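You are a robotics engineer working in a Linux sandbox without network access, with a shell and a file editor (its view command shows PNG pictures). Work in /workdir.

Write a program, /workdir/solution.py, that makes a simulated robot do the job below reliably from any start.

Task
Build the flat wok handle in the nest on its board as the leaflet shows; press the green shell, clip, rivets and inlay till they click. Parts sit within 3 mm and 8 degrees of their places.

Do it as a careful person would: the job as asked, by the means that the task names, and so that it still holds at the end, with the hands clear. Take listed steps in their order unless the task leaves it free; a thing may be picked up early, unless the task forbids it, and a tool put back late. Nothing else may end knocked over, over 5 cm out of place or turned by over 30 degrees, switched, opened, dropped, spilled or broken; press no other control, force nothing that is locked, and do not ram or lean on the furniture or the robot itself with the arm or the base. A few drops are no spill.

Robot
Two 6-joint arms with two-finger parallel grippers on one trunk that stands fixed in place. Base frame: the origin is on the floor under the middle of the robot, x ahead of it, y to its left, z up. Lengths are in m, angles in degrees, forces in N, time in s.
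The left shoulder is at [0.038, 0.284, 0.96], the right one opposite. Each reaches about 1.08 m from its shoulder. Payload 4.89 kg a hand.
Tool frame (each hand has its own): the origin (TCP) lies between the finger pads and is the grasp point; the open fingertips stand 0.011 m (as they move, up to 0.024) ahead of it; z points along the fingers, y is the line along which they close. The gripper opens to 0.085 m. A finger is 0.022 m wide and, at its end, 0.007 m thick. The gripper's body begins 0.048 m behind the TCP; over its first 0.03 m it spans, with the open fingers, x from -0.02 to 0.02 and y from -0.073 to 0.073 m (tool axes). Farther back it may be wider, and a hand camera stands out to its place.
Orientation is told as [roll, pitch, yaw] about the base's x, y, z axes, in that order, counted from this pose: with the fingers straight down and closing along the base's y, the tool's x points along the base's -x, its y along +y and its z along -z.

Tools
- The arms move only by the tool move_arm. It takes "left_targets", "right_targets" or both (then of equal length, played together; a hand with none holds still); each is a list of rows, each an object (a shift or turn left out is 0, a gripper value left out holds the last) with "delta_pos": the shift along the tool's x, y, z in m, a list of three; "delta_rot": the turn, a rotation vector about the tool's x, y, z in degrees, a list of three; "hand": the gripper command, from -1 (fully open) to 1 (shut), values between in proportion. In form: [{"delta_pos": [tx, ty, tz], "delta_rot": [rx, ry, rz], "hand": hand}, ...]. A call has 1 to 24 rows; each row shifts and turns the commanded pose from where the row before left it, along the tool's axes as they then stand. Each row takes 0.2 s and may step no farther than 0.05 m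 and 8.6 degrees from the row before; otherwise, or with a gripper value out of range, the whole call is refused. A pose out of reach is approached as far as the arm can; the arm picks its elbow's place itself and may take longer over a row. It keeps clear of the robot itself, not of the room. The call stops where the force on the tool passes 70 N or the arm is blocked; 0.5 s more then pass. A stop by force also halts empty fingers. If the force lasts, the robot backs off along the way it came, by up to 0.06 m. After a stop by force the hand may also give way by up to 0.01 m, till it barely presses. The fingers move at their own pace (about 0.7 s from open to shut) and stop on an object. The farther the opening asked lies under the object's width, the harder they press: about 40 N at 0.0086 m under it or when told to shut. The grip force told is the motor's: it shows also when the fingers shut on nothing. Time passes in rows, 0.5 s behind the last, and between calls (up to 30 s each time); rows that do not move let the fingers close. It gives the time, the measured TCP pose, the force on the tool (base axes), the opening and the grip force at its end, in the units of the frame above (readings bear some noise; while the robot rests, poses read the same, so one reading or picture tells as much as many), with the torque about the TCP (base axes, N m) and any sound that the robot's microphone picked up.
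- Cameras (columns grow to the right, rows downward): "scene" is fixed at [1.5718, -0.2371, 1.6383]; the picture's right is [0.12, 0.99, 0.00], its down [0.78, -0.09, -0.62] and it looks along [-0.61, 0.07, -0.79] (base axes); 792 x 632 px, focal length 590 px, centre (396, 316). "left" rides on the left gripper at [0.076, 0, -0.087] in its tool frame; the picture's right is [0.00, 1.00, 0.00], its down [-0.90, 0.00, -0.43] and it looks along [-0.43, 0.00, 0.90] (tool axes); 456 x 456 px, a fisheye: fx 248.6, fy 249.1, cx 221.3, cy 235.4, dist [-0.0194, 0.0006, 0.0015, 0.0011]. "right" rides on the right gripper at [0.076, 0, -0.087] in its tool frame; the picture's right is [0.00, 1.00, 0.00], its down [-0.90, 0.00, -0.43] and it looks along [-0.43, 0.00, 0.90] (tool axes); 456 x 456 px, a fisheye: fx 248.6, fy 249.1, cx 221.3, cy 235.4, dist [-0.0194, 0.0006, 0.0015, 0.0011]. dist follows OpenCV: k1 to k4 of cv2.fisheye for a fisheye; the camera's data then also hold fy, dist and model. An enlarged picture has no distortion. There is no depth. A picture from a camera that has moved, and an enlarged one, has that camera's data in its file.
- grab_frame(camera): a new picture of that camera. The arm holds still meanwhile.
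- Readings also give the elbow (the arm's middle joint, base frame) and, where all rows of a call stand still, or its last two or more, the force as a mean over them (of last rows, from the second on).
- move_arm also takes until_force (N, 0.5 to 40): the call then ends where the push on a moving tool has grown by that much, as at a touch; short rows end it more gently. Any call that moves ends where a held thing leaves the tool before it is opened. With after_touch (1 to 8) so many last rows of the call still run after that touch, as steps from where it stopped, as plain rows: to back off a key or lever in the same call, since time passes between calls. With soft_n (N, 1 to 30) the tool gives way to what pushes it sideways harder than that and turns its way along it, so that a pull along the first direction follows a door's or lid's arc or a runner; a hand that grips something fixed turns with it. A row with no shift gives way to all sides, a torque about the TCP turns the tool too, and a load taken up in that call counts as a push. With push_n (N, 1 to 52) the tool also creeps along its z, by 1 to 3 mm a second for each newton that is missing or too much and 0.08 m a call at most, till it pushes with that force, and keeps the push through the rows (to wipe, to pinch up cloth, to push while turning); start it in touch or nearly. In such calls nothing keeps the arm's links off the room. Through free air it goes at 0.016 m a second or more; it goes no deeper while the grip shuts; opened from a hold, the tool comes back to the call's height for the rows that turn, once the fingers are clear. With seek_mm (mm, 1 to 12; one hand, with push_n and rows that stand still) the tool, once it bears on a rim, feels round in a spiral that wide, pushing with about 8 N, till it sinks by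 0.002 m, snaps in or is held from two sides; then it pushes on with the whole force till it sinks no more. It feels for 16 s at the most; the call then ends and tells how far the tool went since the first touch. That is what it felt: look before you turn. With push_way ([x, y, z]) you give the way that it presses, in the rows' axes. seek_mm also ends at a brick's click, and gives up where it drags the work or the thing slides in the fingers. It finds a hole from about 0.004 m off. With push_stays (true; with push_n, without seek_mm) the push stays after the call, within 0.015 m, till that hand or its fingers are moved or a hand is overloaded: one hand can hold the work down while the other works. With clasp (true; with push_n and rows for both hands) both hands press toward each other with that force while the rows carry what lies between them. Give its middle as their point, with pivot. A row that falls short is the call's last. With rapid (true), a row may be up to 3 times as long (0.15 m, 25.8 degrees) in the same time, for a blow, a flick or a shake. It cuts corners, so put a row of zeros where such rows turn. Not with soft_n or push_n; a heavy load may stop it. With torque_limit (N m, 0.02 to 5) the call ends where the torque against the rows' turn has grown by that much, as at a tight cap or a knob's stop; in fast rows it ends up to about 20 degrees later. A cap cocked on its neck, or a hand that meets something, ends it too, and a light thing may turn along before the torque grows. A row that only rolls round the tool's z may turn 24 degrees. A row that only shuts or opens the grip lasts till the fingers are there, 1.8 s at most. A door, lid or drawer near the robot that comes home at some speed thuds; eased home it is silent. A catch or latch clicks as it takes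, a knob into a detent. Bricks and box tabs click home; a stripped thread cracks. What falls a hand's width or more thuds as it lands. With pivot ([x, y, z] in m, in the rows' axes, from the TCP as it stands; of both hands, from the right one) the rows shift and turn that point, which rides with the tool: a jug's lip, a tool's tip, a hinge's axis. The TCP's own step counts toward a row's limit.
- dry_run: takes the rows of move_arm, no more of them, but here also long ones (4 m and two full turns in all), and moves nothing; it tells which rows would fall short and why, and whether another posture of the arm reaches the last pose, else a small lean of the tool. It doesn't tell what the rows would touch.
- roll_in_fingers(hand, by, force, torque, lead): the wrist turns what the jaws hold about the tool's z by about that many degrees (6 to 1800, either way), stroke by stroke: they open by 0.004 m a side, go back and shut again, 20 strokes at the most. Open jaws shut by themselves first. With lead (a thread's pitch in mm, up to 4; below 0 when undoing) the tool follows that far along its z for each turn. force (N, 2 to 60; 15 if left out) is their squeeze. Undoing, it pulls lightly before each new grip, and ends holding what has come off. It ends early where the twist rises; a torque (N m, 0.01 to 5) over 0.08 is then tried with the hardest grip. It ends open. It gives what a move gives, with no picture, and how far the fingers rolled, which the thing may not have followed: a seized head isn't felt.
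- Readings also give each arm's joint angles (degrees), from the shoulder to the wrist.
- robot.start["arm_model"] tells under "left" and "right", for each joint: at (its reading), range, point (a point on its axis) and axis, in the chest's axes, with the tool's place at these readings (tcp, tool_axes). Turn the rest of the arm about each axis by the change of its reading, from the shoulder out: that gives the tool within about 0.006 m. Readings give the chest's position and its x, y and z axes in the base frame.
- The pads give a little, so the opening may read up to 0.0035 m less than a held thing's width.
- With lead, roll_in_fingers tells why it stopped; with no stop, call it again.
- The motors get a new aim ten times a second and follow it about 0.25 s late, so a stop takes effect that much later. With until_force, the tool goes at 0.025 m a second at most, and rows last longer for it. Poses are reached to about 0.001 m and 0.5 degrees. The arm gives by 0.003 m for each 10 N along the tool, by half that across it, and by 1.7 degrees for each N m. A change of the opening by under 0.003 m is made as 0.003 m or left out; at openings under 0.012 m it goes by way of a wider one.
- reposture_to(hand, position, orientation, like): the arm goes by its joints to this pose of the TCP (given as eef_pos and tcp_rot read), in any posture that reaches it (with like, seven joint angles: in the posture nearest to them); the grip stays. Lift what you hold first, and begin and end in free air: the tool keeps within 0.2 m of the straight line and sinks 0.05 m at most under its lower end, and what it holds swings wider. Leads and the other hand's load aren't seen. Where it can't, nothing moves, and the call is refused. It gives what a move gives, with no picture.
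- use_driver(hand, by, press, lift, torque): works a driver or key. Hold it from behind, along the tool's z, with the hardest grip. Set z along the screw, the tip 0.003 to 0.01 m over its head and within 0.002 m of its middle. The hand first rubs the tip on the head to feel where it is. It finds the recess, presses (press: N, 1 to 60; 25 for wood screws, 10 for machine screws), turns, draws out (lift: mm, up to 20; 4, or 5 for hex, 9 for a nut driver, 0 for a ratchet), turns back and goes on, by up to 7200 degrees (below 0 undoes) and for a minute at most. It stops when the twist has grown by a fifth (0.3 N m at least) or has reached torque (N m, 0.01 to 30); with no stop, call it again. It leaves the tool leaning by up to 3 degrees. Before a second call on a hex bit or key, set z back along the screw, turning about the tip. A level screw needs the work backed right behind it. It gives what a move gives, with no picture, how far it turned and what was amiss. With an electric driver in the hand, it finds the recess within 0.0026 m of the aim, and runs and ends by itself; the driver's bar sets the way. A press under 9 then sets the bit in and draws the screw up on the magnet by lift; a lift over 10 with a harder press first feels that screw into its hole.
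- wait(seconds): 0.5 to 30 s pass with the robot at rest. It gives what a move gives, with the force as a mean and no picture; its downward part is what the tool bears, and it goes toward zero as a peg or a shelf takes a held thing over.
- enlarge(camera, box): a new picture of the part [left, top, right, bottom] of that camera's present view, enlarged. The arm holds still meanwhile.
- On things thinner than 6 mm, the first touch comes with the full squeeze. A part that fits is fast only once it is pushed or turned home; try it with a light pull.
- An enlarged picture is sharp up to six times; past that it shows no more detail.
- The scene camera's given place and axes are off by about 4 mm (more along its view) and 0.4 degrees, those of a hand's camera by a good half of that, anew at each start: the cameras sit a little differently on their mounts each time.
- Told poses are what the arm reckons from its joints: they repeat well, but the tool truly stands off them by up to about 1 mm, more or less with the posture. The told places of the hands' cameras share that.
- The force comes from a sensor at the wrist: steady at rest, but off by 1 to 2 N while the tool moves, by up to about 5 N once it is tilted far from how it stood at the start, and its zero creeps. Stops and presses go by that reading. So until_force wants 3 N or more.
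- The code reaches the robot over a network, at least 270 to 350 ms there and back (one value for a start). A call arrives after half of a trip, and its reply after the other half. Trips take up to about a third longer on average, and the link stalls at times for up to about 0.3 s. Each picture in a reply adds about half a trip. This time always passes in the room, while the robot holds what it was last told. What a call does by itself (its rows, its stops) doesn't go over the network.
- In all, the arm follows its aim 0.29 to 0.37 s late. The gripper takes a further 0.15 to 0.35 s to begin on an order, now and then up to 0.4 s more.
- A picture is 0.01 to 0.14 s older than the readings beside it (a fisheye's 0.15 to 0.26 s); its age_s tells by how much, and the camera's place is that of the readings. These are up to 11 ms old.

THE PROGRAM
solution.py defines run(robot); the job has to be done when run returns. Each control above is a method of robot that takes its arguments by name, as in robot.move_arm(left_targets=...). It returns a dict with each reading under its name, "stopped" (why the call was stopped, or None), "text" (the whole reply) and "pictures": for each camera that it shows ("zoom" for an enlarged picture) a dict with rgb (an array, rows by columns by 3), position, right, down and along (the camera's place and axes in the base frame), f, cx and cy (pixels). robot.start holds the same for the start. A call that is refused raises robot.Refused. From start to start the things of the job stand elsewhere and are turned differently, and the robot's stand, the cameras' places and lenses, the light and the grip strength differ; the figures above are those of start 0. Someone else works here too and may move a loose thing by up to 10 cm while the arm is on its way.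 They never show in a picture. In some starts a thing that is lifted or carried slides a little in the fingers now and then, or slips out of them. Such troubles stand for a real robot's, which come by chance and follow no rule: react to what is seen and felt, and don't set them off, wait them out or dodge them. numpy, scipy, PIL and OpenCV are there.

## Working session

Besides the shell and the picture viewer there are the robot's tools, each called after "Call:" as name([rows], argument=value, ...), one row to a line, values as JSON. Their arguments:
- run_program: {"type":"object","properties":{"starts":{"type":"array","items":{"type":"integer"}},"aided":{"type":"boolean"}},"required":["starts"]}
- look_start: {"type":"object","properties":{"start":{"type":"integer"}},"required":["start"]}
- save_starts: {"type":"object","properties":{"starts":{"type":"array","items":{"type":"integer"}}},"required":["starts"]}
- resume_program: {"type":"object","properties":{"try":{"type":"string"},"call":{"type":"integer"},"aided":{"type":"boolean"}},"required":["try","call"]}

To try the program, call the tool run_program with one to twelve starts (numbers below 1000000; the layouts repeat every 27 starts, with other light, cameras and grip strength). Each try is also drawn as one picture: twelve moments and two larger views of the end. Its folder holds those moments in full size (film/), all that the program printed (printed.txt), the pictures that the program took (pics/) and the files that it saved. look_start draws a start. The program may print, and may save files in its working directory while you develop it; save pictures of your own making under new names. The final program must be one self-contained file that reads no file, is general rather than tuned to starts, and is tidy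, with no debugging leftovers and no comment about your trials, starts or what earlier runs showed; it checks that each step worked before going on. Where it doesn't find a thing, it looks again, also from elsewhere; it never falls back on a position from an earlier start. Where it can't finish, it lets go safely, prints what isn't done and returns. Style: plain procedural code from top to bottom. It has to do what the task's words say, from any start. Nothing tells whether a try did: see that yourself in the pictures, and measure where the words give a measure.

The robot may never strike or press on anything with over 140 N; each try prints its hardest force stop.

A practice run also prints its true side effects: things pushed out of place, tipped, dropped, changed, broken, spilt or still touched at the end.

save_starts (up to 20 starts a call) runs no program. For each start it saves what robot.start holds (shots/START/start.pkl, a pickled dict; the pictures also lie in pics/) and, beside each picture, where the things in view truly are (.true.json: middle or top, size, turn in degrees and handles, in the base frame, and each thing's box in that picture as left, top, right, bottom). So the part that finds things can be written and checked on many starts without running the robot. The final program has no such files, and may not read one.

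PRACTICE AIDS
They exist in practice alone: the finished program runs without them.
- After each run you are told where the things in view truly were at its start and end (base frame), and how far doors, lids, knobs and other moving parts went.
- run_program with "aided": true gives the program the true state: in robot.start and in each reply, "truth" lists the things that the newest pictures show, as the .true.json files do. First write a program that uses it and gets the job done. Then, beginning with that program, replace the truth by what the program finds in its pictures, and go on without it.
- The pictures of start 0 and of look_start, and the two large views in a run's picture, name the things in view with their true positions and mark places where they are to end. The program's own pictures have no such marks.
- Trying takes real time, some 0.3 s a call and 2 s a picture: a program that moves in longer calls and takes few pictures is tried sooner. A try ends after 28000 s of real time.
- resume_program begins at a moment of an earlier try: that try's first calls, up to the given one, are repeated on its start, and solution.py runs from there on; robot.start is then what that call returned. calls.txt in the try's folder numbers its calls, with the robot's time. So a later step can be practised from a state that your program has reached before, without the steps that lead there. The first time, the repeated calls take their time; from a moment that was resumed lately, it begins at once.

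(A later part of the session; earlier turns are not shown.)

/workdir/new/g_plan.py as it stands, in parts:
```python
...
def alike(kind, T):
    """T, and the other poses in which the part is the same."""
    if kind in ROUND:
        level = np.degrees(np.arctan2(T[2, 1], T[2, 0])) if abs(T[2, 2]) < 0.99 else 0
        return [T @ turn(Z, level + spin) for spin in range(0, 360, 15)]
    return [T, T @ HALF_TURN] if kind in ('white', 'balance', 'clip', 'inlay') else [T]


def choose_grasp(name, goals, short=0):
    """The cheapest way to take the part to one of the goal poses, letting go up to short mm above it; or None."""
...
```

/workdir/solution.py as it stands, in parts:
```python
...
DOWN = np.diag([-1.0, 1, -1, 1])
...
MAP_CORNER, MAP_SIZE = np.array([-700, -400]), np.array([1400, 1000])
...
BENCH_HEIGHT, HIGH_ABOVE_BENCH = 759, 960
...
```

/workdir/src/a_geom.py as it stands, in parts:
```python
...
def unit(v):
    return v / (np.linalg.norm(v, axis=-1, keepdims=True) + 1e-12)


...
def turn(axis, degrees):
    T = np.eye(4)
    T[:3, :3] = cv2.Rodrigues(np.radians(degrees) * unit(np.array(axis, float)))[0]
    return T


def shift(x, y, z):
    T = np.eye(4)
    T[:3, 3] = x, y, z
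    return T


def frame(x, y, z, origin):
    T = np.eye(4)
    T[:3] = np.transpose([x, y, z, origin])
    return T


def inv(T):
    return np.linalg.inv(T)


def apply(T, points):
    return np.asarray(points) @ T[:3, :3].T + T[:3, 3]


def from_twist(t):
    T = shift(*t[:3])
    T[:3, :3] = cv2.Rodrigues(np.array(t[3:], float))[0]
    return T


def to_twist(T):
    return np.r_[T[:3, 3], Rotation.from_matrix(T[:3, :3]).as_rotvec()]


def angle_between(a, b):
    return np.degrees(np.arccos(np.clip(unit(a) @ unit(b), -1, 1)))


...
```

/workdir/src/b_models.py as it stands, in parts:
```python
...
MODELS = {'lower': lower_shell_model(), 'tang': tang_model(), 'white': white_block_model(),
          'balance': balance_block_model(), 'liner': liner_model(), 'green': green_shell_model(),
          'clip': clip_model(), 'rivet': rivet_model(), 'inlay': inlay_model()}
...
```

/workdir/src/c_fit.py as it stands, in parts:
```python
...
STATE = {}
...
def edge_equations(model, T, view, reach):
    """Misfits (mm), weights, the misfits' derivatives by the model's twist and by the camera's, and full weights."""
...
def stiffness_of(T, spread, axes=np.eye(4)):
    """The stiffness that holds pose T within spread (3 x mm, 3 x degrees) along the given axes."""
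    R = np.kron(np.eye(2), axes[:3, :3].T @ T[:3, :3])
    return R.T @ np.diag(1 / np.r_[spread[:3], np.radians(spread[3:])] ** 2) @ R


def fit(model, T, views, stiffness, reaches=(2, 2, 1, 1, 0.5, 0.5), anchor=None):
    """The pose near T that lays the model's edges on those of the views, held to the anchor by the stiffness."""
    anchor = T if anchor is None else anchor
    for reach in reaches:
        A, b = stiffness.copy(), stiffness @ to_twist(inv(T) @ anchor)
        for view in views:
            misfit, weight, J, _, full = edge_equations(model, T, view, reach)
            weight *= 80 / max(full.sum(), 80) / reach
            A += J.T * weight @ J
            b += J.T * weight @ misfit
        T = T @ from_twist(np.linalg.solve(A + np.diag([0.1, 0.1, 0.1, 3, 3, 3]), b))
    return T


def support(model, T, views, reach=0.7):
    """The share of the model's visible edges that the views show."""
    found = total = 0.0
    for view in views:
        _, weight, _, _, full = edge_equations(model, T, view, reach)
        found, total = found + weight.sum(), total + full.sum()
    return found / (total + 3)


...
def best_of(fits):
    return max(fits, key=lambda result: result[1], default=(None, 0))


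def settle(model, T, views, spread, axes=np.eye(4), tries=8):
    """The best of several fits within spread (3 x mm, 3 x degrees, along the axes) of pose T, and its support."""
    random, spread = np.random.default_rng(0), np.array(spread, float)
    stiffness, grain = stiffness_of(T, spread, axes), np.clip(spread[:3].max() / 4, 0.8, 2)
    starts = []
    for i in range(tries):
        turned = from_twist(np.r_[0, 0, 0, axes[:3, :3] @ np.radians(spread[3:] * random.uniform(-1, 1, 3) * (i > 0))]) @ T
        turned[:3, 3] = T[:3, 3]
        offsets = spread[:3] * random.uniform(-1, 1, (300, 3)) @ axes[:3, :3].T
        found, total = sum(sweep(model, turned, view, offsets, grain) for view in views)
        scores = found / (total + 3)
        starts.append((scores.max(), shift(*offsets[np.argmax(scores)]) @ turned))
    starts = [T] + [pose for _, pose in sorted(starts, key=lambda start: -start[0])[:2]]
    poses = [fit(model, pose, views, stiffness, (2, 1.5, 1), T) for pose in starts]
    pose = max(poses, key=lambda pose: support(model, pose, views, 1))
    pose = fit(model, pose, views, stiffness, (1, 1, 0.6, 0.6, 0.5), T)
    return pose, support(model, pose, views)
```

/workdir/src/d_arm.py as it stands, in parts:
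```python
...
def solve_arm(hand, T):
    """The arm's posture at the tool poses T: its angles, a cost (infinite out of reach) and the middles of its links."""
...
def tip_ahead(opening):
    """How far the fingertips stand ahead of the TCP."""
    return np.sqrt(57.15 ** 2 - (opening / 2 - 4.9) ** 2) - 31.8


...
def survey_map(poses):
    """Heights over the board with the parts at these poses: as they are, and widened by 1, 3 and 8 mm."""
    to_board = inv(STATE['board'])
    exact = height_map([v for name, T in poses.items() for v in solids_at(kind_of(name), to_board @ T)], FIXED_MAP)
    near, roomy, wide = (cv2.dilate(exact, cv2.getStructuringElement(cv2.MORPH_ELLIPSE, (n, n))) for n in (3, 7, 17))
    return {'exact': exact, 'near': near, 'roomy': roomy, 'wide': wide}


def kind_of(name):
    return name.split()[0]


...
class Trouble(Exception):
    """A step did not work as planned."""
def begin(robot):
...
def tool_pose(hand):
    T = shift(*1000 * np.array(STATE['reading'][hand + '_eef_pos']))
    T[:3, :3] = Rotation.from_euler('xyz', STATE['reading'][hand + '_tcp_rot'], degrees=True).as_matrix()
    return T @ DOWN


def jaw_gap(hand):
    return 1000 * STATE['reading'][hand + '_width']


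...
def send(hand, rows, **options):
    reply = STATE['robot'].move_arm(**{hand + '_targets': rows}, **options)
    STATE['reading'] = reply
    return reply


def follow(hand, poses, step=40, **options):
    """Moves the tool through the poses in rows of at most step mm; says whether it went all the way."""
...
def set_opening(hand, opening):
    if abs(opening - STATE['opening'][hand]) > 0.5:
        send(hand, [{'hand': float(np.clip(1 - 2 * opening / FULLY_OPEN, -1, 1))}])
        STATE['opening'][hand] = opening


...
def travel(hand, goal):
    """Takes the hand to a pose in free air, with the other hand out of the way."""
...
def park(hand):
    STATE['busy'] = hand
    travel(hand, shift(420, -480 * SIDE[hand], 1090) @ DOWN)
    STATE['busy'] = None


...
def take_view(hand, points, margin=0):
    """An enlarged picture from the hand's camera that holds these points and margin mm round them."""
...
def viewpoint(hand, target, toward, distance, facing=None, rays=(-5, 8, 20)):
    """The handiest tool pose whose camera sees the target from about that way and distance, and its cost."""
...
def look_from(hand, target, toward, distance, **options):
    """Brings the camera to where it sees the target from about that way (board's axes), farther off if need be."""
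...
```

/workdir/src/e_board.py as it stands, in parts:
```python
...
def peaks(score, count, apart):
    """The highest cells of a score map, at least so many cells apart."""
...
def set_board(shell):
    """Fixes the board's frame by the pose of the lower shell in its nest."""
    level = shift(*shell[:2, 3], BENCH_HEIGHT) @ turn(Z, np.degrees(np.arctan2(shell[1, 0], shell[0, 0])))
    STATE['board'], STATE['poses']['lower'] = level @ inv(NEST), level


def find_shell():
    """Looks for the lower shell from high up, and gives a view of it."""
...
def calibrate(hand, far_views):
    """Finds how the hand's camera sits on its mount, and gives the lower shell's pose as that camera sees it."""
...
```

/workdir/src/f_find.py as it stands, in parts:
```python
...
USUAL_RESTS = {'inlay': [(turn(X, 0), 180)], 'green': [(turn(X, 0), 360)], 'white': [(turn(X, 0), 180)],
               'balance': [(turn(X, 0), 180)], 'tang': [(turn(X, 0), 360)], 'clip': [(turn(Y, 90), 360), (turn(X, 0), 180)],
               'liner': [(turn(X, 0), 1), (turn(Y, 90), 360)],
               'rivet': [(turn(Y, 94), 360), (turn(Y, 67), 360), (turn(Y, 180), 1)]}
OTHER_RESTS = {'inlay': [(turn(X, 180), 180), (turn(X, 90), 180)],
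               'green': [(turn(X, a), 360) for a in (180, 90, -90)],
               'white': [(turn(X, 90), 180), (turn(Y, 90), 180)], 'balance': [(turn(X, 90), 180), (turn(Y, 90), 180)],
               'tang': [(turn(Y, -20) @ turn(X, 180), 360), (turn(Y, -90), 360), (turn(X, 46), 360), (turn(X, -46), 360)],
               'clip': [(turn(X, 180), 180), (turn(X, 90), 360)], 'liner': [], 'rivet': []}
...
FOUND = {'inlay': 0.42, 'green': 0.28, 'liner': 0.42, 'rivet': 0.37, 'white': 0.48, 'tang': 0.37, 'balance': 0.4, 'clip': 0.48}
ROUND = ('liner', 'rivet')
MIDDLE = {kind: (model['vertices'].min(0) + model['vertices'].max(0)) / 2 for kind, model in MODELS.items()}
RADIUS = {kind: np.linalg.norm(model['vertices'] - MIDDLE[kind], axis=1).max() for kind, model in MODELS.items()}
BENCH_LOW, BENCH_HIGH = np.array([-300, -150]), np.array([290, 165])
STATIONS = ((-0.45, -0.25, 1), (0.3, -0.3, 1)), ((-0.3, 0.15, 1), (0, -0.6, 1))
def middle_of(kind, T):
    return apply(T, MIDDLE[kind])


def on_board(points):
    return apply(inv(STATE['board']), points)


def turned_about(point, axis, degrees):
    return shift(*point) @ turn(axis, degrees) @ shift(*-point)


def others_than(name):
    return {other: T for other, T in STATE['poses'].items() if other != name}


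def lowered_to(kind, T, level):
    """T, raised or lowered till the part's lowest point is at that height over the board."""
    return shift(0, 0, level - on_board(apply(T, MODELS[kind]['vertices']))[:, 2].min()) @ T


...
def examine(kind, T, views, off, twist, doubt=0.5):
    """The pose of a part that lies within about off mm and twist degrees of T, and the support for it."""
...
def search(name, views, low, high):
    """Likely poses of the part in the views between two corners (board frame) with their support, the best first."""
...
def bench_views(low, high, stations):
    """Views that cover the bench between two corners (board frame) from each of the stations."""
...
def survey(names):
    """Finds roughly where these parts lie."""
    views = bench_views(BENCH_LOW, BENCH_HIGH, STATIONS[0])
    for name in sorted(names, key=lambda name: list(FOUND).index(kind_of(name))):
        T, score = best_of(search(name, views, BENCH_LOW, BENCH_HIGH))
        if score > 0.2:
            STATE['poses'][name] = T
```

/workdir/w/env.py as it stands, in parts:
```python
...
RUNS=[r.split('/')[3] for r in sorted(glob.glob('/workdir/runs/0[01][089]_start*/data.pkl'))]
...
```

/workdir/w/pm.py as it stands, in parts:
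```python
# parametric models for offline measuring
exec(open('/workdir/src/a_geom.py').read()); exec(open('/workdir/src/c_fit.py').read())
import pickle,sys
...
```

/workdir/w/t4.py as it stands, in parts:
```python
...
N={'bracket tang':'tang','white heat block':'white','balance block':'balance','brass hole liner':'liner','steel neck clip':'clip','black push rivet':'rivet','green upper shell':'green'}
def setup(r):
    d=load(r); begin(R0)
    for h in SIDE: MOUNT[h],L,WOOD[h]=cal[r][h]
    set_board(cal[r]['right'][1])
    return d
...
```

View /workdir/w/a.png

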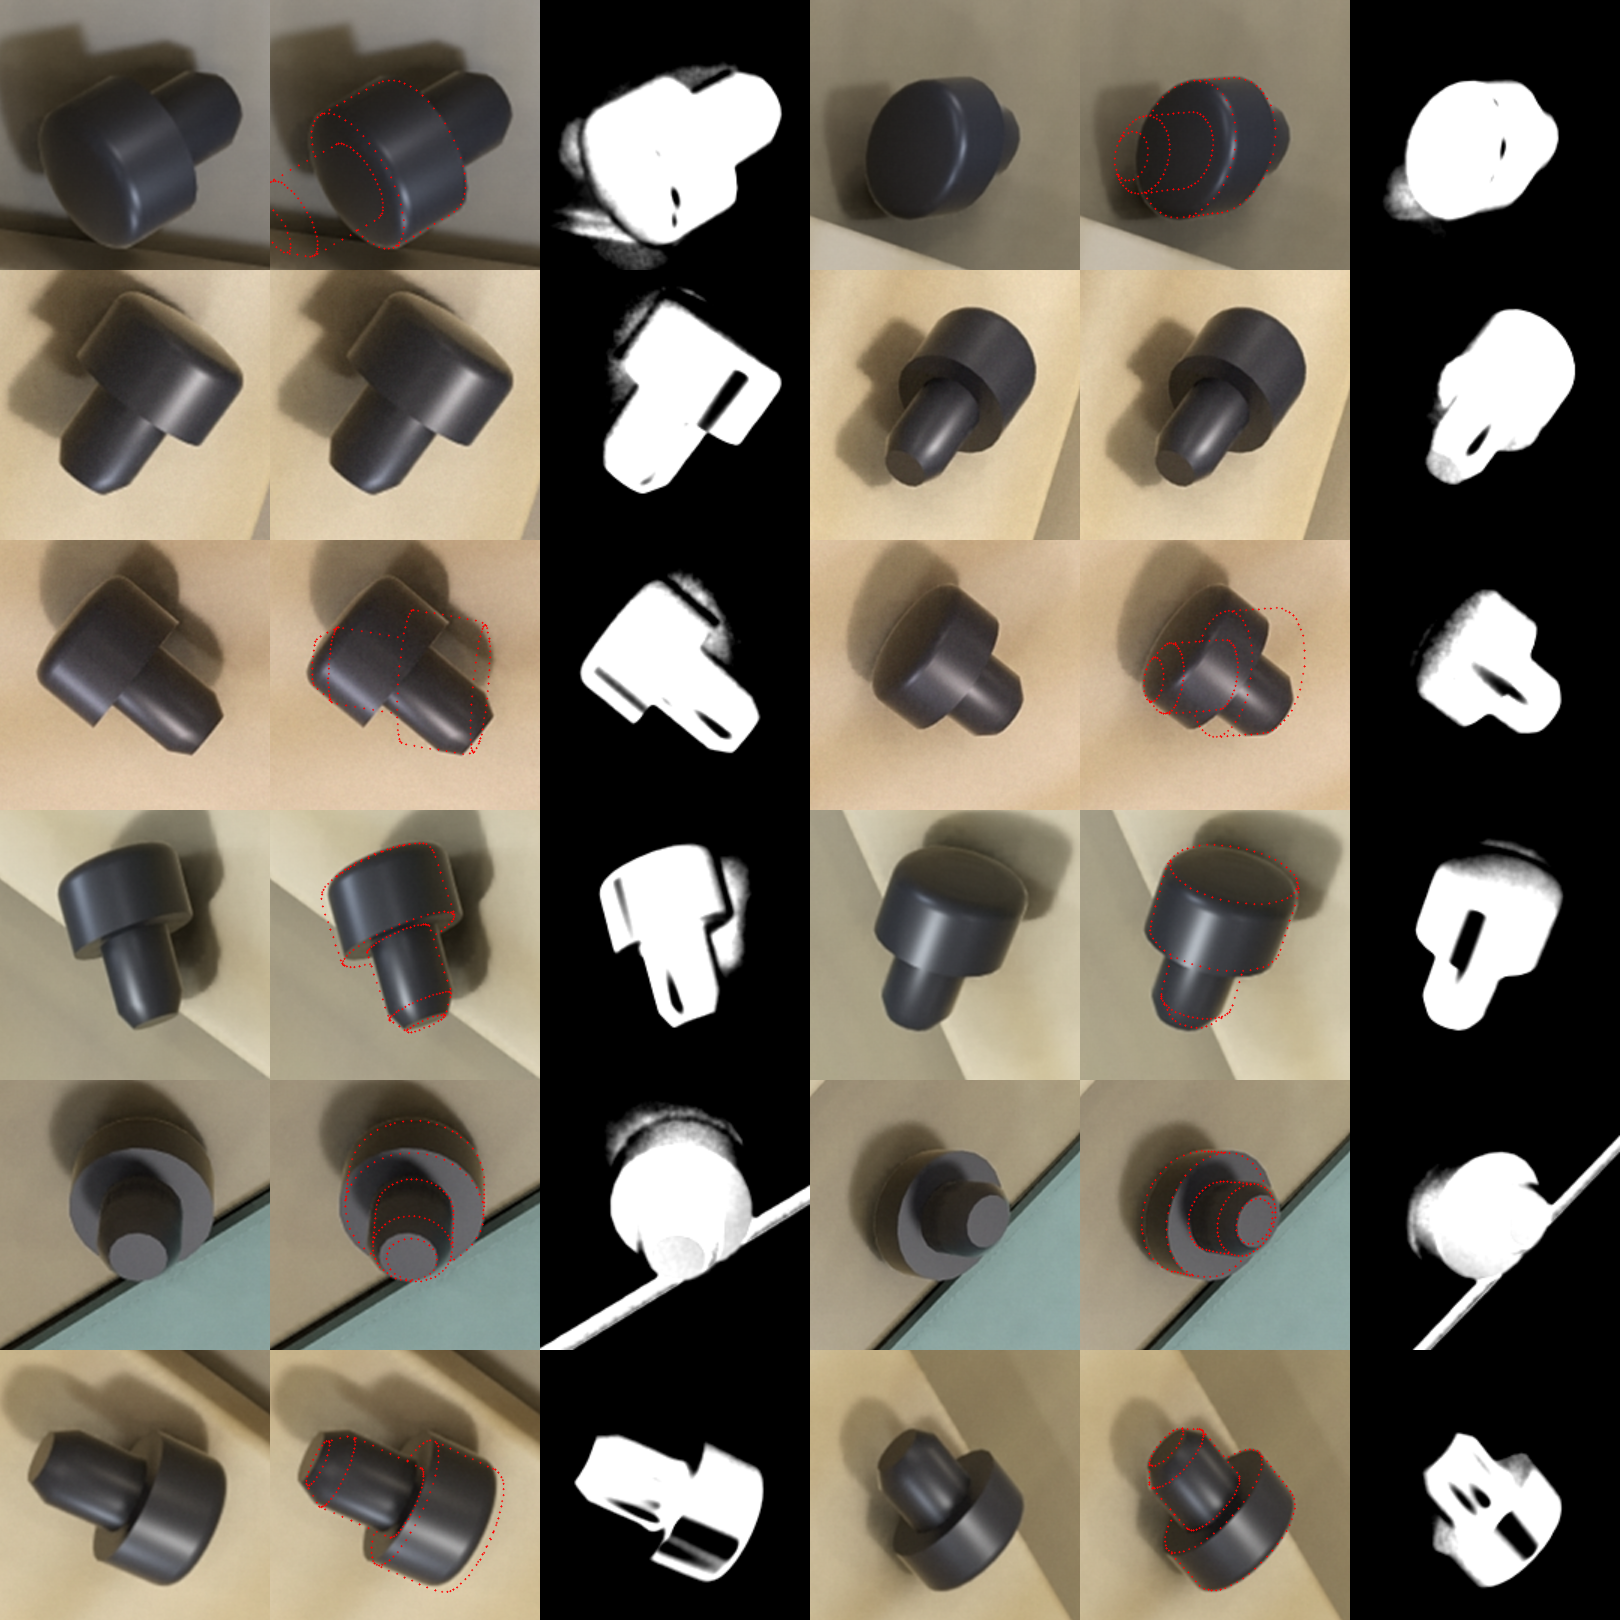

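```bash
cd /workdir; python - <<'E'
def sub(f,a,b):
    s=open(f).read(); assert s.count(a)==1,(f,a,s.count(a)); open(f,'w').write(s.replace(a,b))
s=open('src/c_fit.py').read()
a=s.index('def fit('); b=s.index('def support(')
s=s[:a]+'''def fit(model, T, views, stiffness, reaches, anchor, slack):
    """The pose near T that lays the model's edges on those of the views, held to the anchor by the stiffness.

    Each camera may stand about slack mm off its reckoned place; the views are given back with their places mended.
    """
    offsets, mended = np.zeros((len(views), 2)), views
    for reach in reaches:
        A = np.eye(6 + offsets.size) / slack ** 2
        A[:6, :6] = stiffness
        b = A @ np.r_[to_twist(inv(T) @ anchor), -offsets.ravel()]
        for i, view in enumerate(mended):
            misfit, weight, by_pose, by_camera, full = edge_equations(model, T, view, reach)
            weight *= 80 / max(full.sum(), 80) / reach
            J, at = np.c_[by_pose, by_camera[:, :2]], np.r_[:6, 6 + 2 * i, 7 + 2 * i]
            A[np.ix_(at, at)] += J.T * weight @ J
            b[at] += J.T * weight @ misfit
        step = np.linalg.solve(A + np.diag(np.r_[0.1, 0.1, 0.1, 3, 3, 3, np.zeros(offsets.size)]), b)
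        T, offsets = T @ from_twist(step[:6]), offsets + step[6:].reshape(-1, 2)
        mended = [dict(view, told=view['told'] @ shift(*offset, 0)) for view, offset in zip(views, offsets)]
    return T, mended


'''+s[b:]
a=s.index('    poses = [fit(model, pose')
s=s[:a]+'''    slack = 0.5 if len(views) > 1 else 0.01
    fits = [fit(model, pose, views, stiffness, (2, 1.5, 1), T, slack) for pose in starts]
    pose = max(fits, key=lambda result: support(model, *result, 1))[0]
    pose, mended = fit(model, pose, views, stiffness, (1.2, 1, 0.6, 0.6, 0.5), T, slack)
    return pose, support(model, pose, mended)
'''
open('src/c_fit.py','w').write(s)
E
mv new/g_plan.py src/; cat > w/t8.py <<'E'
exec(open('/workdir/w/t4.py').read().split('def work')[0])
P=pickle.load(open('/workdir/w/poses.pkl','rb'))
def work(r):
    d=setup(r); STATE['poses']=P[r]; s=r[4:]; t0=time.time(); res=dict(P[r])
    allv=[v for n in N for v in views(d,n)]
    for a,b in zip(allv[::2],allv[1::2]):
        tr=a['o']['truth']; k=N[tr['name']]; c=1000*np.array(tr['centre'])
        name=min([n for n in P[r] if kind_of(n)==k],key=lambda n:np.linalg.norm(middle_of(k,P[r][n])-c))
        T0=P[r][name]
        T,sc=examine(k,T0,[a,b],4,10)
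        if k in ROUND or sc<FOUND[k]+.05:
            m=on_board(middle_of(k,T0))[:2]
            T,sc=best_of([(T,sc)]+search(name,[a,b],m-12,m+12))
        res[name]=T
        e=middle_of(k,T)-c
        s+=f" | {k[:2]} {sc:.2f} {np.linalg.norm(e):.1f}"+(f" t{angle_between(T[:3,2],Z)-tr['tilt']:.0f}" if abs(angle_between(T[:3,2],Z)-tr['tilt'])>2.5 else '')
    print(s,round(time.time()-t0),flush=True); return res
with mp.Pool(2) as p: res=dict(zip(RUNS,p.map(work,RUNS,1)))
pickle.dump(res,open('/workdir/w/poses2.pkl','wb'))
E
(python w/t4.py > w/t4.log 2>&1; python w/t8.py > w/t6.log 2>&1) &
cat > new/h_work.py <<'E'


# ---------------------------------------------------------------- the steps of the leaflet

# Each part's place on the lower shell, in the leaflet's order.
PLACES = {'tang': shift(-63.3, 0, 4.1), 'white': shift(-50.8, 0, 12.75), 'balance': shift(7.2, 0, 11.1),
          'liner': shift(66.1, 0, 13.7), 'green': shift(0, 0, 9), 'clip': shift(-78, 0, 14.4),
          'rivet 1': shift(-64.05, 0, 23.4), 'rivet 2': shift(-38.05, 0, 23.4), 'inlay': shift(13, 0, 26.4)}
# How far above its place a part can first meet something, and from where on it is surely guided.
ENTRY = {'tang': (10.5, 6), 'white': (7.6, 4), 'balance': (4.5, 2.2), 'liner': (4.5, 2.2), 'green': (9.5, 4),
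         'clip': (20, 10), 'rivet': (8, 5), 'inlay': (2, 2.5)}
# The height over its origin at which a part is pressed.
PRESSED_AT = {'green': 14.4, 'clip': 10.9, 'rivet': 6.65, 'inlay': 3}
STAND_OFF = 45


def place_of(name):
    return STATE['poses']['lower'] @ PLACES[name]


def held_pose(hand):
    return STATE['aim'][hand] @ STATE['load']['pose']


def screened(views, name):
    """The views, with what the other parts and the load hide left out."""
    things = [(kind_of(other), T) for other, T in others_than(name).items()]
    if STATE['load'] is not None and STATE['load']['name'] != name:
        things.append((STATE['load']['kind'], held_pose(STATE['load']['hand'])))
    centre = STATE['poses'][name][:3, 3]
    screens = [planes @ inv(T) - [0, 0, 0, 0.4 * (kind != 'lower')] for kind, T in things
               if np.linalg.norm(T[:3, 3] - centre) < 160 and kind not in ('lower', 'green') for planes in MODELS[kind]['planes']]
    screens += [planes @ inv(T) for kind, T in things if kind == 'green' for planes in MODELS[kind]['planes'][:1]]
    return [dict(view, screens=view['screens'] + screens) for view in views]


def refit_handle(views):
    """Follows the handle, which has some play in its nest; gives the views lined up with it."""
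    base = 'green' if 'green' in STATE['done'] else 'lower'
    model, old, clear = MODELS[base], STATE['poses'][base], screened(views, base)
    spread = np.array([1.5, 1.5, 0.1, 0.1, 0.1, 0.6])
    T, score = settle(model, old, clear, spread, tries=4)
    if score < 0.2:
        return views
    T, mended = fit(model, T, clear, stiffness_of(T, spread), (1, 0.7, 0.5), old, 0.5 if len(views) > 1 else 0.01)
    move = shift(*(T[:3, 3] - old[:3, 3]) * [1, 1, 0]) @ turned_about(old[:3, 3], Z, np.degrees(to_twist(T @ inv(old))[5]))
    for name in ['lower'] + STATE['done']:
        STATE['poses'][name] = move @ STATE['poses'][name]
    return [dict(view, told=lined_up['told']) for view, lined_up in zip(views, mended)]


def over_handle(name):
    x, y, _ = apply(inv(STATE['poses']['lower']), middle_of(kind_of(name), STATE['poses'][name]))
    return abs(x) < 95 and abs(y) < 22


def close_views(name):
    """Two close views of where the part is thought to be."""
    kind = kind_of(name)
    centre, views = middle_of(kind, STATE['poses'][name]), []
    stations = [(-0.45, -0.35, 1), (0.45, -0.35, 1)]
    hand = min(SIDE, key=lambda hand: 3 * (hand != STATE['busy']) + sum(
        min(viewpoint(hand, centre, STATE['board'][:3, :3] @ toward, 190)[1], 20) for toward in stations))
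    for toward in stations:
        look_from(hand, centre, toward, 190)
        views.append(take_view(hand, apply(STATE['poses'][name], MODELS[kind]['vertices']), 28))
    return views


def confirm(name):
    """Looks closely where the part is thought to be, and says whether it is there."""
    kind, views = kind_of(name), close_views(name)
    T = STATE['poses'][name]
    if over_handle(name):
        views = screened(refit_handle(views), name)
        starts = [T, min(alike(kind, place_of(name)), key=lambda pose: np.abs(pose - T)[:3, :3].max())]
        T, score = best_of(settle(MODELS[kind], start, views, (3, 3, 4, 6, 6, 5)) for start in starts)
    else:
        middle = on_board(middle_of(kind, T))[:2]
        T, score = examine(kind, T, views, 4, 10)
        if kind in ROUND or score < FOUND[kind] + 0.05:
            T, score = best_of([(T, score)] + search(name, views, middle - 25, middle + 25))
    if score < FOUND[kind] * (0.75 if over_handle(name) else 1):
        return False
    STATE['poses'][name] = T
    return True


def locate(name):
    """Finds the part's exact pose: where it was last seen, else near there, else anywhere on the bench."""
    areas = [(BENCH_LOW, BENCH_HIGH, stations) for stations in STATIONS]
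    if name in STATE['poses']:
        if confirm(name):
            return
        middle = on_board(middle_of(kind_of(name), STATE['poses'].pop(name)))[:2]
        areas.insert(0, (middle - 120, middle + 120, STATIONS[0]))
    for low, high, stations in areas:
        for T, score in search(name, bench_views(low, high, stations), low, high)[:2]:
            STATE['poses'][name] = T
            if score > 0.2 and confirm(name):
                return
            del STATE['poses'][name]
    raise Trouble('it was not found')


def creep(hand, goal, force, slow):
    """Moves straight to the goal, slowly over the last so many mm, till something is touched; gives the mm left."""
    start = STATE['aim'][hand]
    way = start[:3, 3] - goal[:3, 3]
    length = np.linalg.norm(way)
    stops = np.linspace(min(slow, length), 0, int(min(slow, length) / 1.2) + 2)
    poses = [shift(*left * unit(way)) @ goal for left in stops[int(slow >= length):]]
    if follow(hand, poses, 12, until_force=force):
        return 0
    return float((STATE['aim'][hand][:3, 3] - goal[:3, 3]) @ unit(way))


def nudge(hand, way):
    return follow(hand, [shift(*way) @ STATE['aim'][hand]])


def let_go(hand, opening):
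    """Opens the fingers, notes where the load was left, and backs away from it."""
    if STATE['load'] is not None:
        STATE['poses'][STATE['load']['name']] = held_pose(hand)
        STATE['load'] = None
    set_opening(hand, opening)
    nudge(hand, 35 * unit(Z - STATE['aim'][hand][:3, 2]))


def still_held():
    load = STATE['load']
    return load['width'] < 6 or jaw_gap(load['hand']) > load['width'] - 4.5


def pick_up(name, plan):
    """Takes the part as planned, after a last look from just above it."""
    hand, kind = plan['hand'], kind_of(name)
    model = MODELS[kind]
    set_opening(hand, plan['opening'])
    travel(hand, plan['from'] @ plan['grip'] @ shift(0, 0, -STAND_OFF))
    views = screened([take_view(hand, apply(plan['from'], model['vertices']), 10)], name)
    T, score = settle(model, plan['from'], views, (2.5, 2.5, 0.1, 0.3, 0.3, 2))
    if score < 0.6 * FOUND[kind] or np.linalg.norm(T[:3, 3] - plan['from'][:3, 3]) > 4:
        raise Trouble('it is no longer where it was seen')
    STATE['poses'][name] = T
    follow(hand, [T @ plan['grip'] @ shift(0, 0, -STAND_OFF + 12)])
    left = creep(hand, T @ plan['grip'], 5, 9)
    if left > 3:
        raise Trouble('a finger met something on its way down')
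    if STATE['reading']['stopped']:
        nudge(hand, (0.8 + tip_ahead(plan['width']) - tip_ahead(plan['opening'])) * Z)
        left += 1
    set_opening(hand, max(plan['width'] - 9, 0))
    pose = inv(plan['grip'] @ shift(0, 0, -left))
    STATE['load'] = {'name': name, 'kind': kind, 'hand': hand, 'width': plan['width'], 'pose': pose, 'gripped': pose,
                     'taken at': STATE['aim'][hand], 'opening': plan['opening']}
    del STATE['poses'][name]
    if not still_held() or jaw_gap(hand) > plan['width'] + 3 or not nudge(hand, 14 * Z):
        raise Trouble('the fingers did not get hold of it')


def refit_load(view):
    """Finds how the load sits in the fingers."""
    load = STATE['load']
    model, tool = MODELS[load['kind']], STATE['aim'][load['hand']]
    gripped = tool @ load['gripped']
    T, score = settle(model, gripped, [view], (2, 0.3, 0.4, 0.5, 3, 0.5), tool)
    slid, better = settle(model, gripped, [view], (5, 0.5, 5, 1, 12, 1), tool, tries=14)
    if better > score + 0.07:
        T, score, load['gripped'] = slid, better, inv(tool) @ slid
    if score < 0.2:
        raise Trouble('it is not seen in the fingers')
    load['pose'] = inv(tool) @ T


def bring(goal, height, aside=0):
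    """Carries the load to so many mm over the goal pose, and looks at both."""
    load = STATE['load']
    hand, vertices = load['hand'], MODELS[load['kind']]['vertices']
    travel(hand, shift(*height * Z + aside * goal[:3, 1]) @ goal @ inv(load['pose']))
    view = take_view(hand, np.vstack([apply(held_pose(hand), vertices), apply(goal, vertices)]), 18)
    refit_load(view)
    return view


def set_down(plan):
    """Puts the load down on the board, for a better grasp."""
    hand = plan['hand']
    bring(plan['to'], 25)
    goal = plan['to'] @ inv(STATE['load']['pose'])
    follow(hand, [shift(0, 0, 15) @ goal])
    creep(hand, shift(0, 0, -3) @ goal, 4, 10)
    let_go(hand, plan['opening'])


def insert(name, plan):
    """Lowers the load into its place on the handle."""
    hand, kind = plan['hand'], kind_of(name)
    entry, guided = ENTRY[kind]
    place = inv(STATE['poses']['lower']) @ plan['to']
    refit_handle([bring(plan['to'], entry + 25, 42 * (kind == 'green'))])
    for dx, dy in ((0, 0), (1, 0), (-1, 0), (0, 1), (0, -1)):
        hover = shift(dx, dy, entry + 4) @ STATE['poses']['lower'] @ place
        follow(hand, [shift(0, 0, STATE['aim'][hand][2, 3] - (hover @ inv(STATE['load']['pose']))[2, 3]) @ hover @ inv(STATE['load']['pose']),
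                      hover @ inv(STATE['load']['pose'])])
        for _ in range(3):
            view = take_view(hand, apply(held_pose(hand), MODELS[kind]['vertices']), 22)
            refit_load(view)
            if kind != 'green':
                refit_handle([view])
            hover = shift(dx, dy, entry + 4) @ STATE['poses']['lower'] @ place
            wanted, tool = hover @ inv(STATE['load']['pose']), STATE['aim'][hand]
            error = hover[:3, 3] - held_pose(hand)[:3, 3]
            if np.abs(to_twist(inv(tool) @ wanted)[3:]).max() > np.radians(0.6) or np.abs(error).max() > 2.5:
                follow(hand, [wanted])
            else:
                if np.abs(error[:2]).max() > 0.55:
                    nudge(hand, np.round(error) * [1, 1, 0])
                break
        height = held_pose(hand)[2, 3] - hover[2, 3] + entry + 4
        left = creep(hand, shift(0, 0, -height - 1) @ STATE['aim'][hand], 7, height + 1) - 1
        if not still_held():
            raise Trouble('it slipped out of the fingers')
        if left < guided:
            return let_go(hand, plan['release'])
        nudge(hand, (entry + 4 - left) * Z)
    raise Trouble('it does not go into its place')


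def spare_spots(name):
    """Places on the board (its frame) with much room round them."""
    free = np.abs(survey_map(others_than(name))['exact']) < 0.5
    room = cv2.distanceTransform(np.uint8(free), cv2.DIST_L2, 3)
    x, y = np.indices(room.shape) + MAP_CORNER[:, None, None]
    score = np.minimum(room, RADIUS[kind_of(name)] + 35) - 0.03 * np.hypot(x, y + 10)
    return [np.r_[cell + MAP_CORNER, 0] for cell in peaks(np.where(free, score, -np.inf), 2, 50)]


def move_part(name):
    """Takes the part to its place, or else to where it can be gripped for that."""
    kind = kind_of(name)
    plan = choose_grasp(name, alike(kind, place_of(name)), 3 if kind == 'rivet' else 0.3)
    if plan is not None:
        pick_up(name, plan)
        return insert(name, plan)
    first = {'rivet': [turn(Y, 94), turn(Y, 115)]}.get(kind, [turn(X, 0)])
    for rests in (first, [rest for rest, _ in USUAL_RESTS[kind] + OTHER_RESTS[kind] if abs(rest[2, 2]) < 0.75]):
        goals = [lowered_to(kind, STATE['board'] @ shift(*spot) @ turn(Z, heading) @ rest @ shift(*-MIDDLE[kind]), 0)
                 for spot in spare_spots(name) for heading in range(0, 360, 30) for rest in rests]
        if kind in ROUND:
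            goals = [pose for goal in goals for pose in alike(kind, goal)[::12]]
        plan = choose_grasp(name, goals, 1)
        if plan is not None:
            pick_up(name, plan)
            return set_down(plan)
    raise Trouble('there is no way to grip it')


def misfit(name):
    """How far the part is from its place: sideways and upward (mm), and turned (degrees)."""
    kind, T, place = kind_of(name), STATE['poses'][name], place_of(name)
    off = middle_of(kind, T) - middle_of(kind, place)
    turned = angle_between(T[:3, 2], place[:3, 2])
    if kind not in ROUND:
        turned = min(np.degrees(np.linalg.norm(to_twist(inv(pose) @ T)[3:])) for pose in alike(kind, place))
    return np.hypot(*off[:2]), off[2], turned


def press(name):
    """Presses the part home with the shut fingertips, and says whether it clicked."""
    kind = kind_of(name)
    top = apply(STATE['poses'][name], PRESSED_AT[kind] * Z)
    heading = STATE['poses']['lower'][:3, :3]
    tools = np.array([shift(*top) @ frame(*heading.T, np.zeros(3)) @ turn(Z, yaw) @ DOWN @ shift(0, 0, -tip_ahead(0))
                      for yaw in ((0, 180) if kind in ('green', 'inlay') else (0, 90, 180, 270))])
    costs = {(hand, i): cost + (hand != STATE['busy']) + np.abs(solve_arm(hand, tools[i])['angles'][3]) / 200
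             for hand in SIDE for i, cost in enumerate(solve_arm(hand, tools)['cost'])}
    hand, i = min(costs, key=costs.get)
    set_opening(hand, 0)
    travel(hand, shift(0, 0, 14) @ tools[i])
    creep(hand, shift(0, 0, -4) @ tools[i], 4, 10)
    heard = 'click' in STATE['reading']['text']
    for force in (14, 25, 38):
        if not heard:
            heard = 'click' in send(hand, [{}] * 10, push_n=force)['text']
    STATE['aim'][hand] = tool_pose(hand)
    nudge(hand, 30 * Z)
    return heard


def recover():
    """Brings the busy hand back to free air, with its load put back where it was taken."""
    hand, load = STATE['busy'], STATE['load']
    if hand is None:
        return
    if load is not None and still_held() and np.linalg.norm(STATE['aim'][hand][:3, 3] - load['taken at'][:3, 3]) > 3:
        try:
            travel(hand, shift(0, 0, 20) @ load['taken at'])
            creep(hand, load['taken at'], 4, 10)
        except Trouble:
            if still_held():
                creep(hand, shift(0, 0, BENCH_HEIGHT - STATE['aim'][hand][2, 3]) @ STATE['aim'][hand], 4, 0)
    let_go(hand, STATE['opening'][hand] if load is None else load['opening'])


def fit_part(name):
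    """Does one step of the leaflet, and sees that it is done."""
    kind, presses = kind_of(name), 0
    for _ in range(12):
        try:
            locate(name)
            sideways, upward, turned = misfit(name)
            loose = kind in PRESSED_AT and name not in STATE['clicked']
            if sideways < 2.2 and upward < 1.5 and turned < 5 and not loose:
                return
            if loose and sideways < 2.2 and upward < 6 and turned < 8 and presses < 2:
                presses += 1
                if press(name):
                    STATE['clicked'].add(name)
            else:
                presses = 0
                move_part(name)
        except Trouble as trouble:
            print('%s: %s' % (name, trouble))
            recover()
    raise Trouble('the %s could not be fitted' % name)


def run(robot):
    begin(robot)
    try:
        park('left')
        far_view = find_shell()
        calibrate('left', [])
        set_board(calibrate('right', [far_view]))
        survey(PLACES)
        for name in PLACES:
            fit_part(name)
            STATE['done'].append(name)
    except Trouble as trouble:
        print('%s. Not done: %s.' % (trouble, ', '.join(name for name in PLACES if name not in STATE['done'])))
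        recover()
    if STATE['busy'] is not None:
        park(STATE['busy'])
E
sleep 500; cat w/t4.log | cut -c1-220 | grep '!!'; cat w/t6.log
```

```text
start29 | in 0.83/0.00 1.9 | gr 0.50/0.37 3.4 | li 0.60/0.00 2.9 | ri 0.65/0.36 3.0 | ri 0.39/0.16 5.0!! | wh 0.73/0.00 2.9 | ta 0.61/0.00 2.8 | ba 0.67/0.00 2.9 | cl 0.66/0.00 3.0 34
start37 | in 0.80/0.00 0.9 | gr 0.50/0.34 1.3 | li 0.57/0.00 1.4 | ri 0.62/0.26 1.3 | ri 0.44/0.26 5.7!! | wh 0.74/0.47 1.3 | ta 0.71/0.00 1.2 | ba 0.58/0.00 1.9 | cl 0.68/0.00 1.5 34
start9 | ta 0.75 1.0 | wh 0.72 0.9 | ba 0.60 2.0 t3 | li 0.77 0.9 | cl 0.81 1.0 | ri 0.56 1.6 | ri 0.63 1.6 | gr 0.52 1.4 5
start27 | ta 0.75 0.5 | wh 0.89 0.5 | ba 0.60 0.8 | li 0.77 0.6 | cl 0.77 0.8 | ri 0.62 1.0 | ri 0.59 1.0 | gr 0.50 0.3 6
start38 | ta 0.61 1.7 | wh 0.88 1.0 | ba 0.67 2.1 | li 0.78 1.6 | cl 0.80 1.3 | ri 0.71 0.7 | ri 0.66 1.3 | gr 0.49 0.8 9
start28 | ta 0.75 0.6 | wh 0.83 1.1 | ba 0.65 0.8 | li 0.79 1.1 | cl 0.81 0.3 | ri 0.73 1.0 | ri 0.57 0.4 | gr 0.46 0.9 10
start43 | ta 0.71 1.0 | wh 0.93 0.8 | ba 0.61 0.3 | li 0.76 0.4 | cl 0.87 0.6 | ri 0.60 0.8 | ri 0.74 0.7 | gr 0.45 0.4 8
start47 | ta 0.72 0.7 | wh 0.90 0.8 | ba 0.60 0.3 | li 0.73 0.6 | cl 0.76 0.9 | ri 0.47 0.5 | ri 0.73 1.2 | gr 0.51 1.0 8
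start52 | ta 0.70 1.3 | wh 0.86 0.2 | ba 0.59 0.6 | li 0.78 0.9 | cl 0.86 0.2 | ri 0.66 0.9 | ri 0.69 0.5 | gr 0.47 0.2 6
start29 | ta 0.81 1.1 | wh 0.88 1.4 | ba 0.67 1.5 | li 0.81 1.8 | cl 0.81 1.6 | ri 0.72 1.5 | ri 0.63 1.1 | gr 0.49 1.3 7
start31 | ta 0.68 0.6 | wh 0.90 1.3 | ba 0.59 1.3 | li 0.81 1.6 | cl 0.80 0.3 | ri 0.72 0.4 | ri 0.62 0.6 | gr 0.48 0.7 7
start32 | ta 0.75 1.4 | wh 0.82 1.3 | ba 0.63 1.9 | li 0.76 0.6 | cl 0.82 1.3 | ri 0.65 0.7 | ri 0.68 0.9 | gr 0.50 1.0 7
start33 | ta 0.77 1.4 | wh 0.71 1.2 | ba 0.55 0.8 | li 0.79 1.1 | cl 0.83 0.8 | ri 0.59 1.4 | ri 0.60 1.3 | gr 0.46 0.7 7
start34 | ta 0.68 0.7 | wh 0.90 0.3 | ba 0.64 1.5 | li 0.80 1.0 | cl 0.80 0.9 | ri 0.57 0.5 | ri 0.62 1.0 | gr 0.40 0.6 6
start35 | ta 0.67 1.4 | wh 0.87 1.2 | ba 0.56 0.2 | li 0.79 0.9 | cl 0.78 1.3 | ri 0.65 0.5 | ri 0.57 1.0 | gr 0.51 0.8 6
start37 | ta 0.73 0.7 | wh 0.90 0.4 | ba 0.51 0.7 | li 0.78 1.2 | cl 0.84 0.5 | ri 0.66 0.6 | ri 0.00 223.3 | gr 0.46 1.7 9
start40 | ta 0.73 0.5 | wh 0.91 0.7 | ba 0.60 0.7 | li 0.81 0.5 | cl 0.76 1.7 | ri 0.72 0.7 | ri 0.63 0.6 | gr 0.48 0.3 6
start42 | ta 0.73 0.5 | wh 0.89 1.3 | ba 0.64 1.2 | li 0.80 0.5 | cl 0.77 1.4 | ri 0.75 1.4 | ri 0.64 0.8 | gr 0.47 0.9 7
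start45 | ta 0.76 0.9 | wh 0.86 1.4 | ba 0.63 1.6 | li 0.80 0.8 | cl 0.88 0.9 | ri 0.60 0.9 | ri 0.68 1.2 | gr 0.50 1.3 6
start49 | ta 0.74 1.2 | wh 0.92 0.9 | ba 0.57 0.5 | li 0.79 1.0 | cl 0.68 1.2 | ri 0.63 1.1 | ri 0.62 1.2 | gr 0.46 0.6 7
start51 | ta 0.67 1.6 | wh 0.90 1.4 | ba 0.56 2.1 t3 | li 0.74 1.0 | cl 0.88 1.6 | ri 0.69 0.6 | ri 0.69 1.1 | gr 0.47 1.6 7
```

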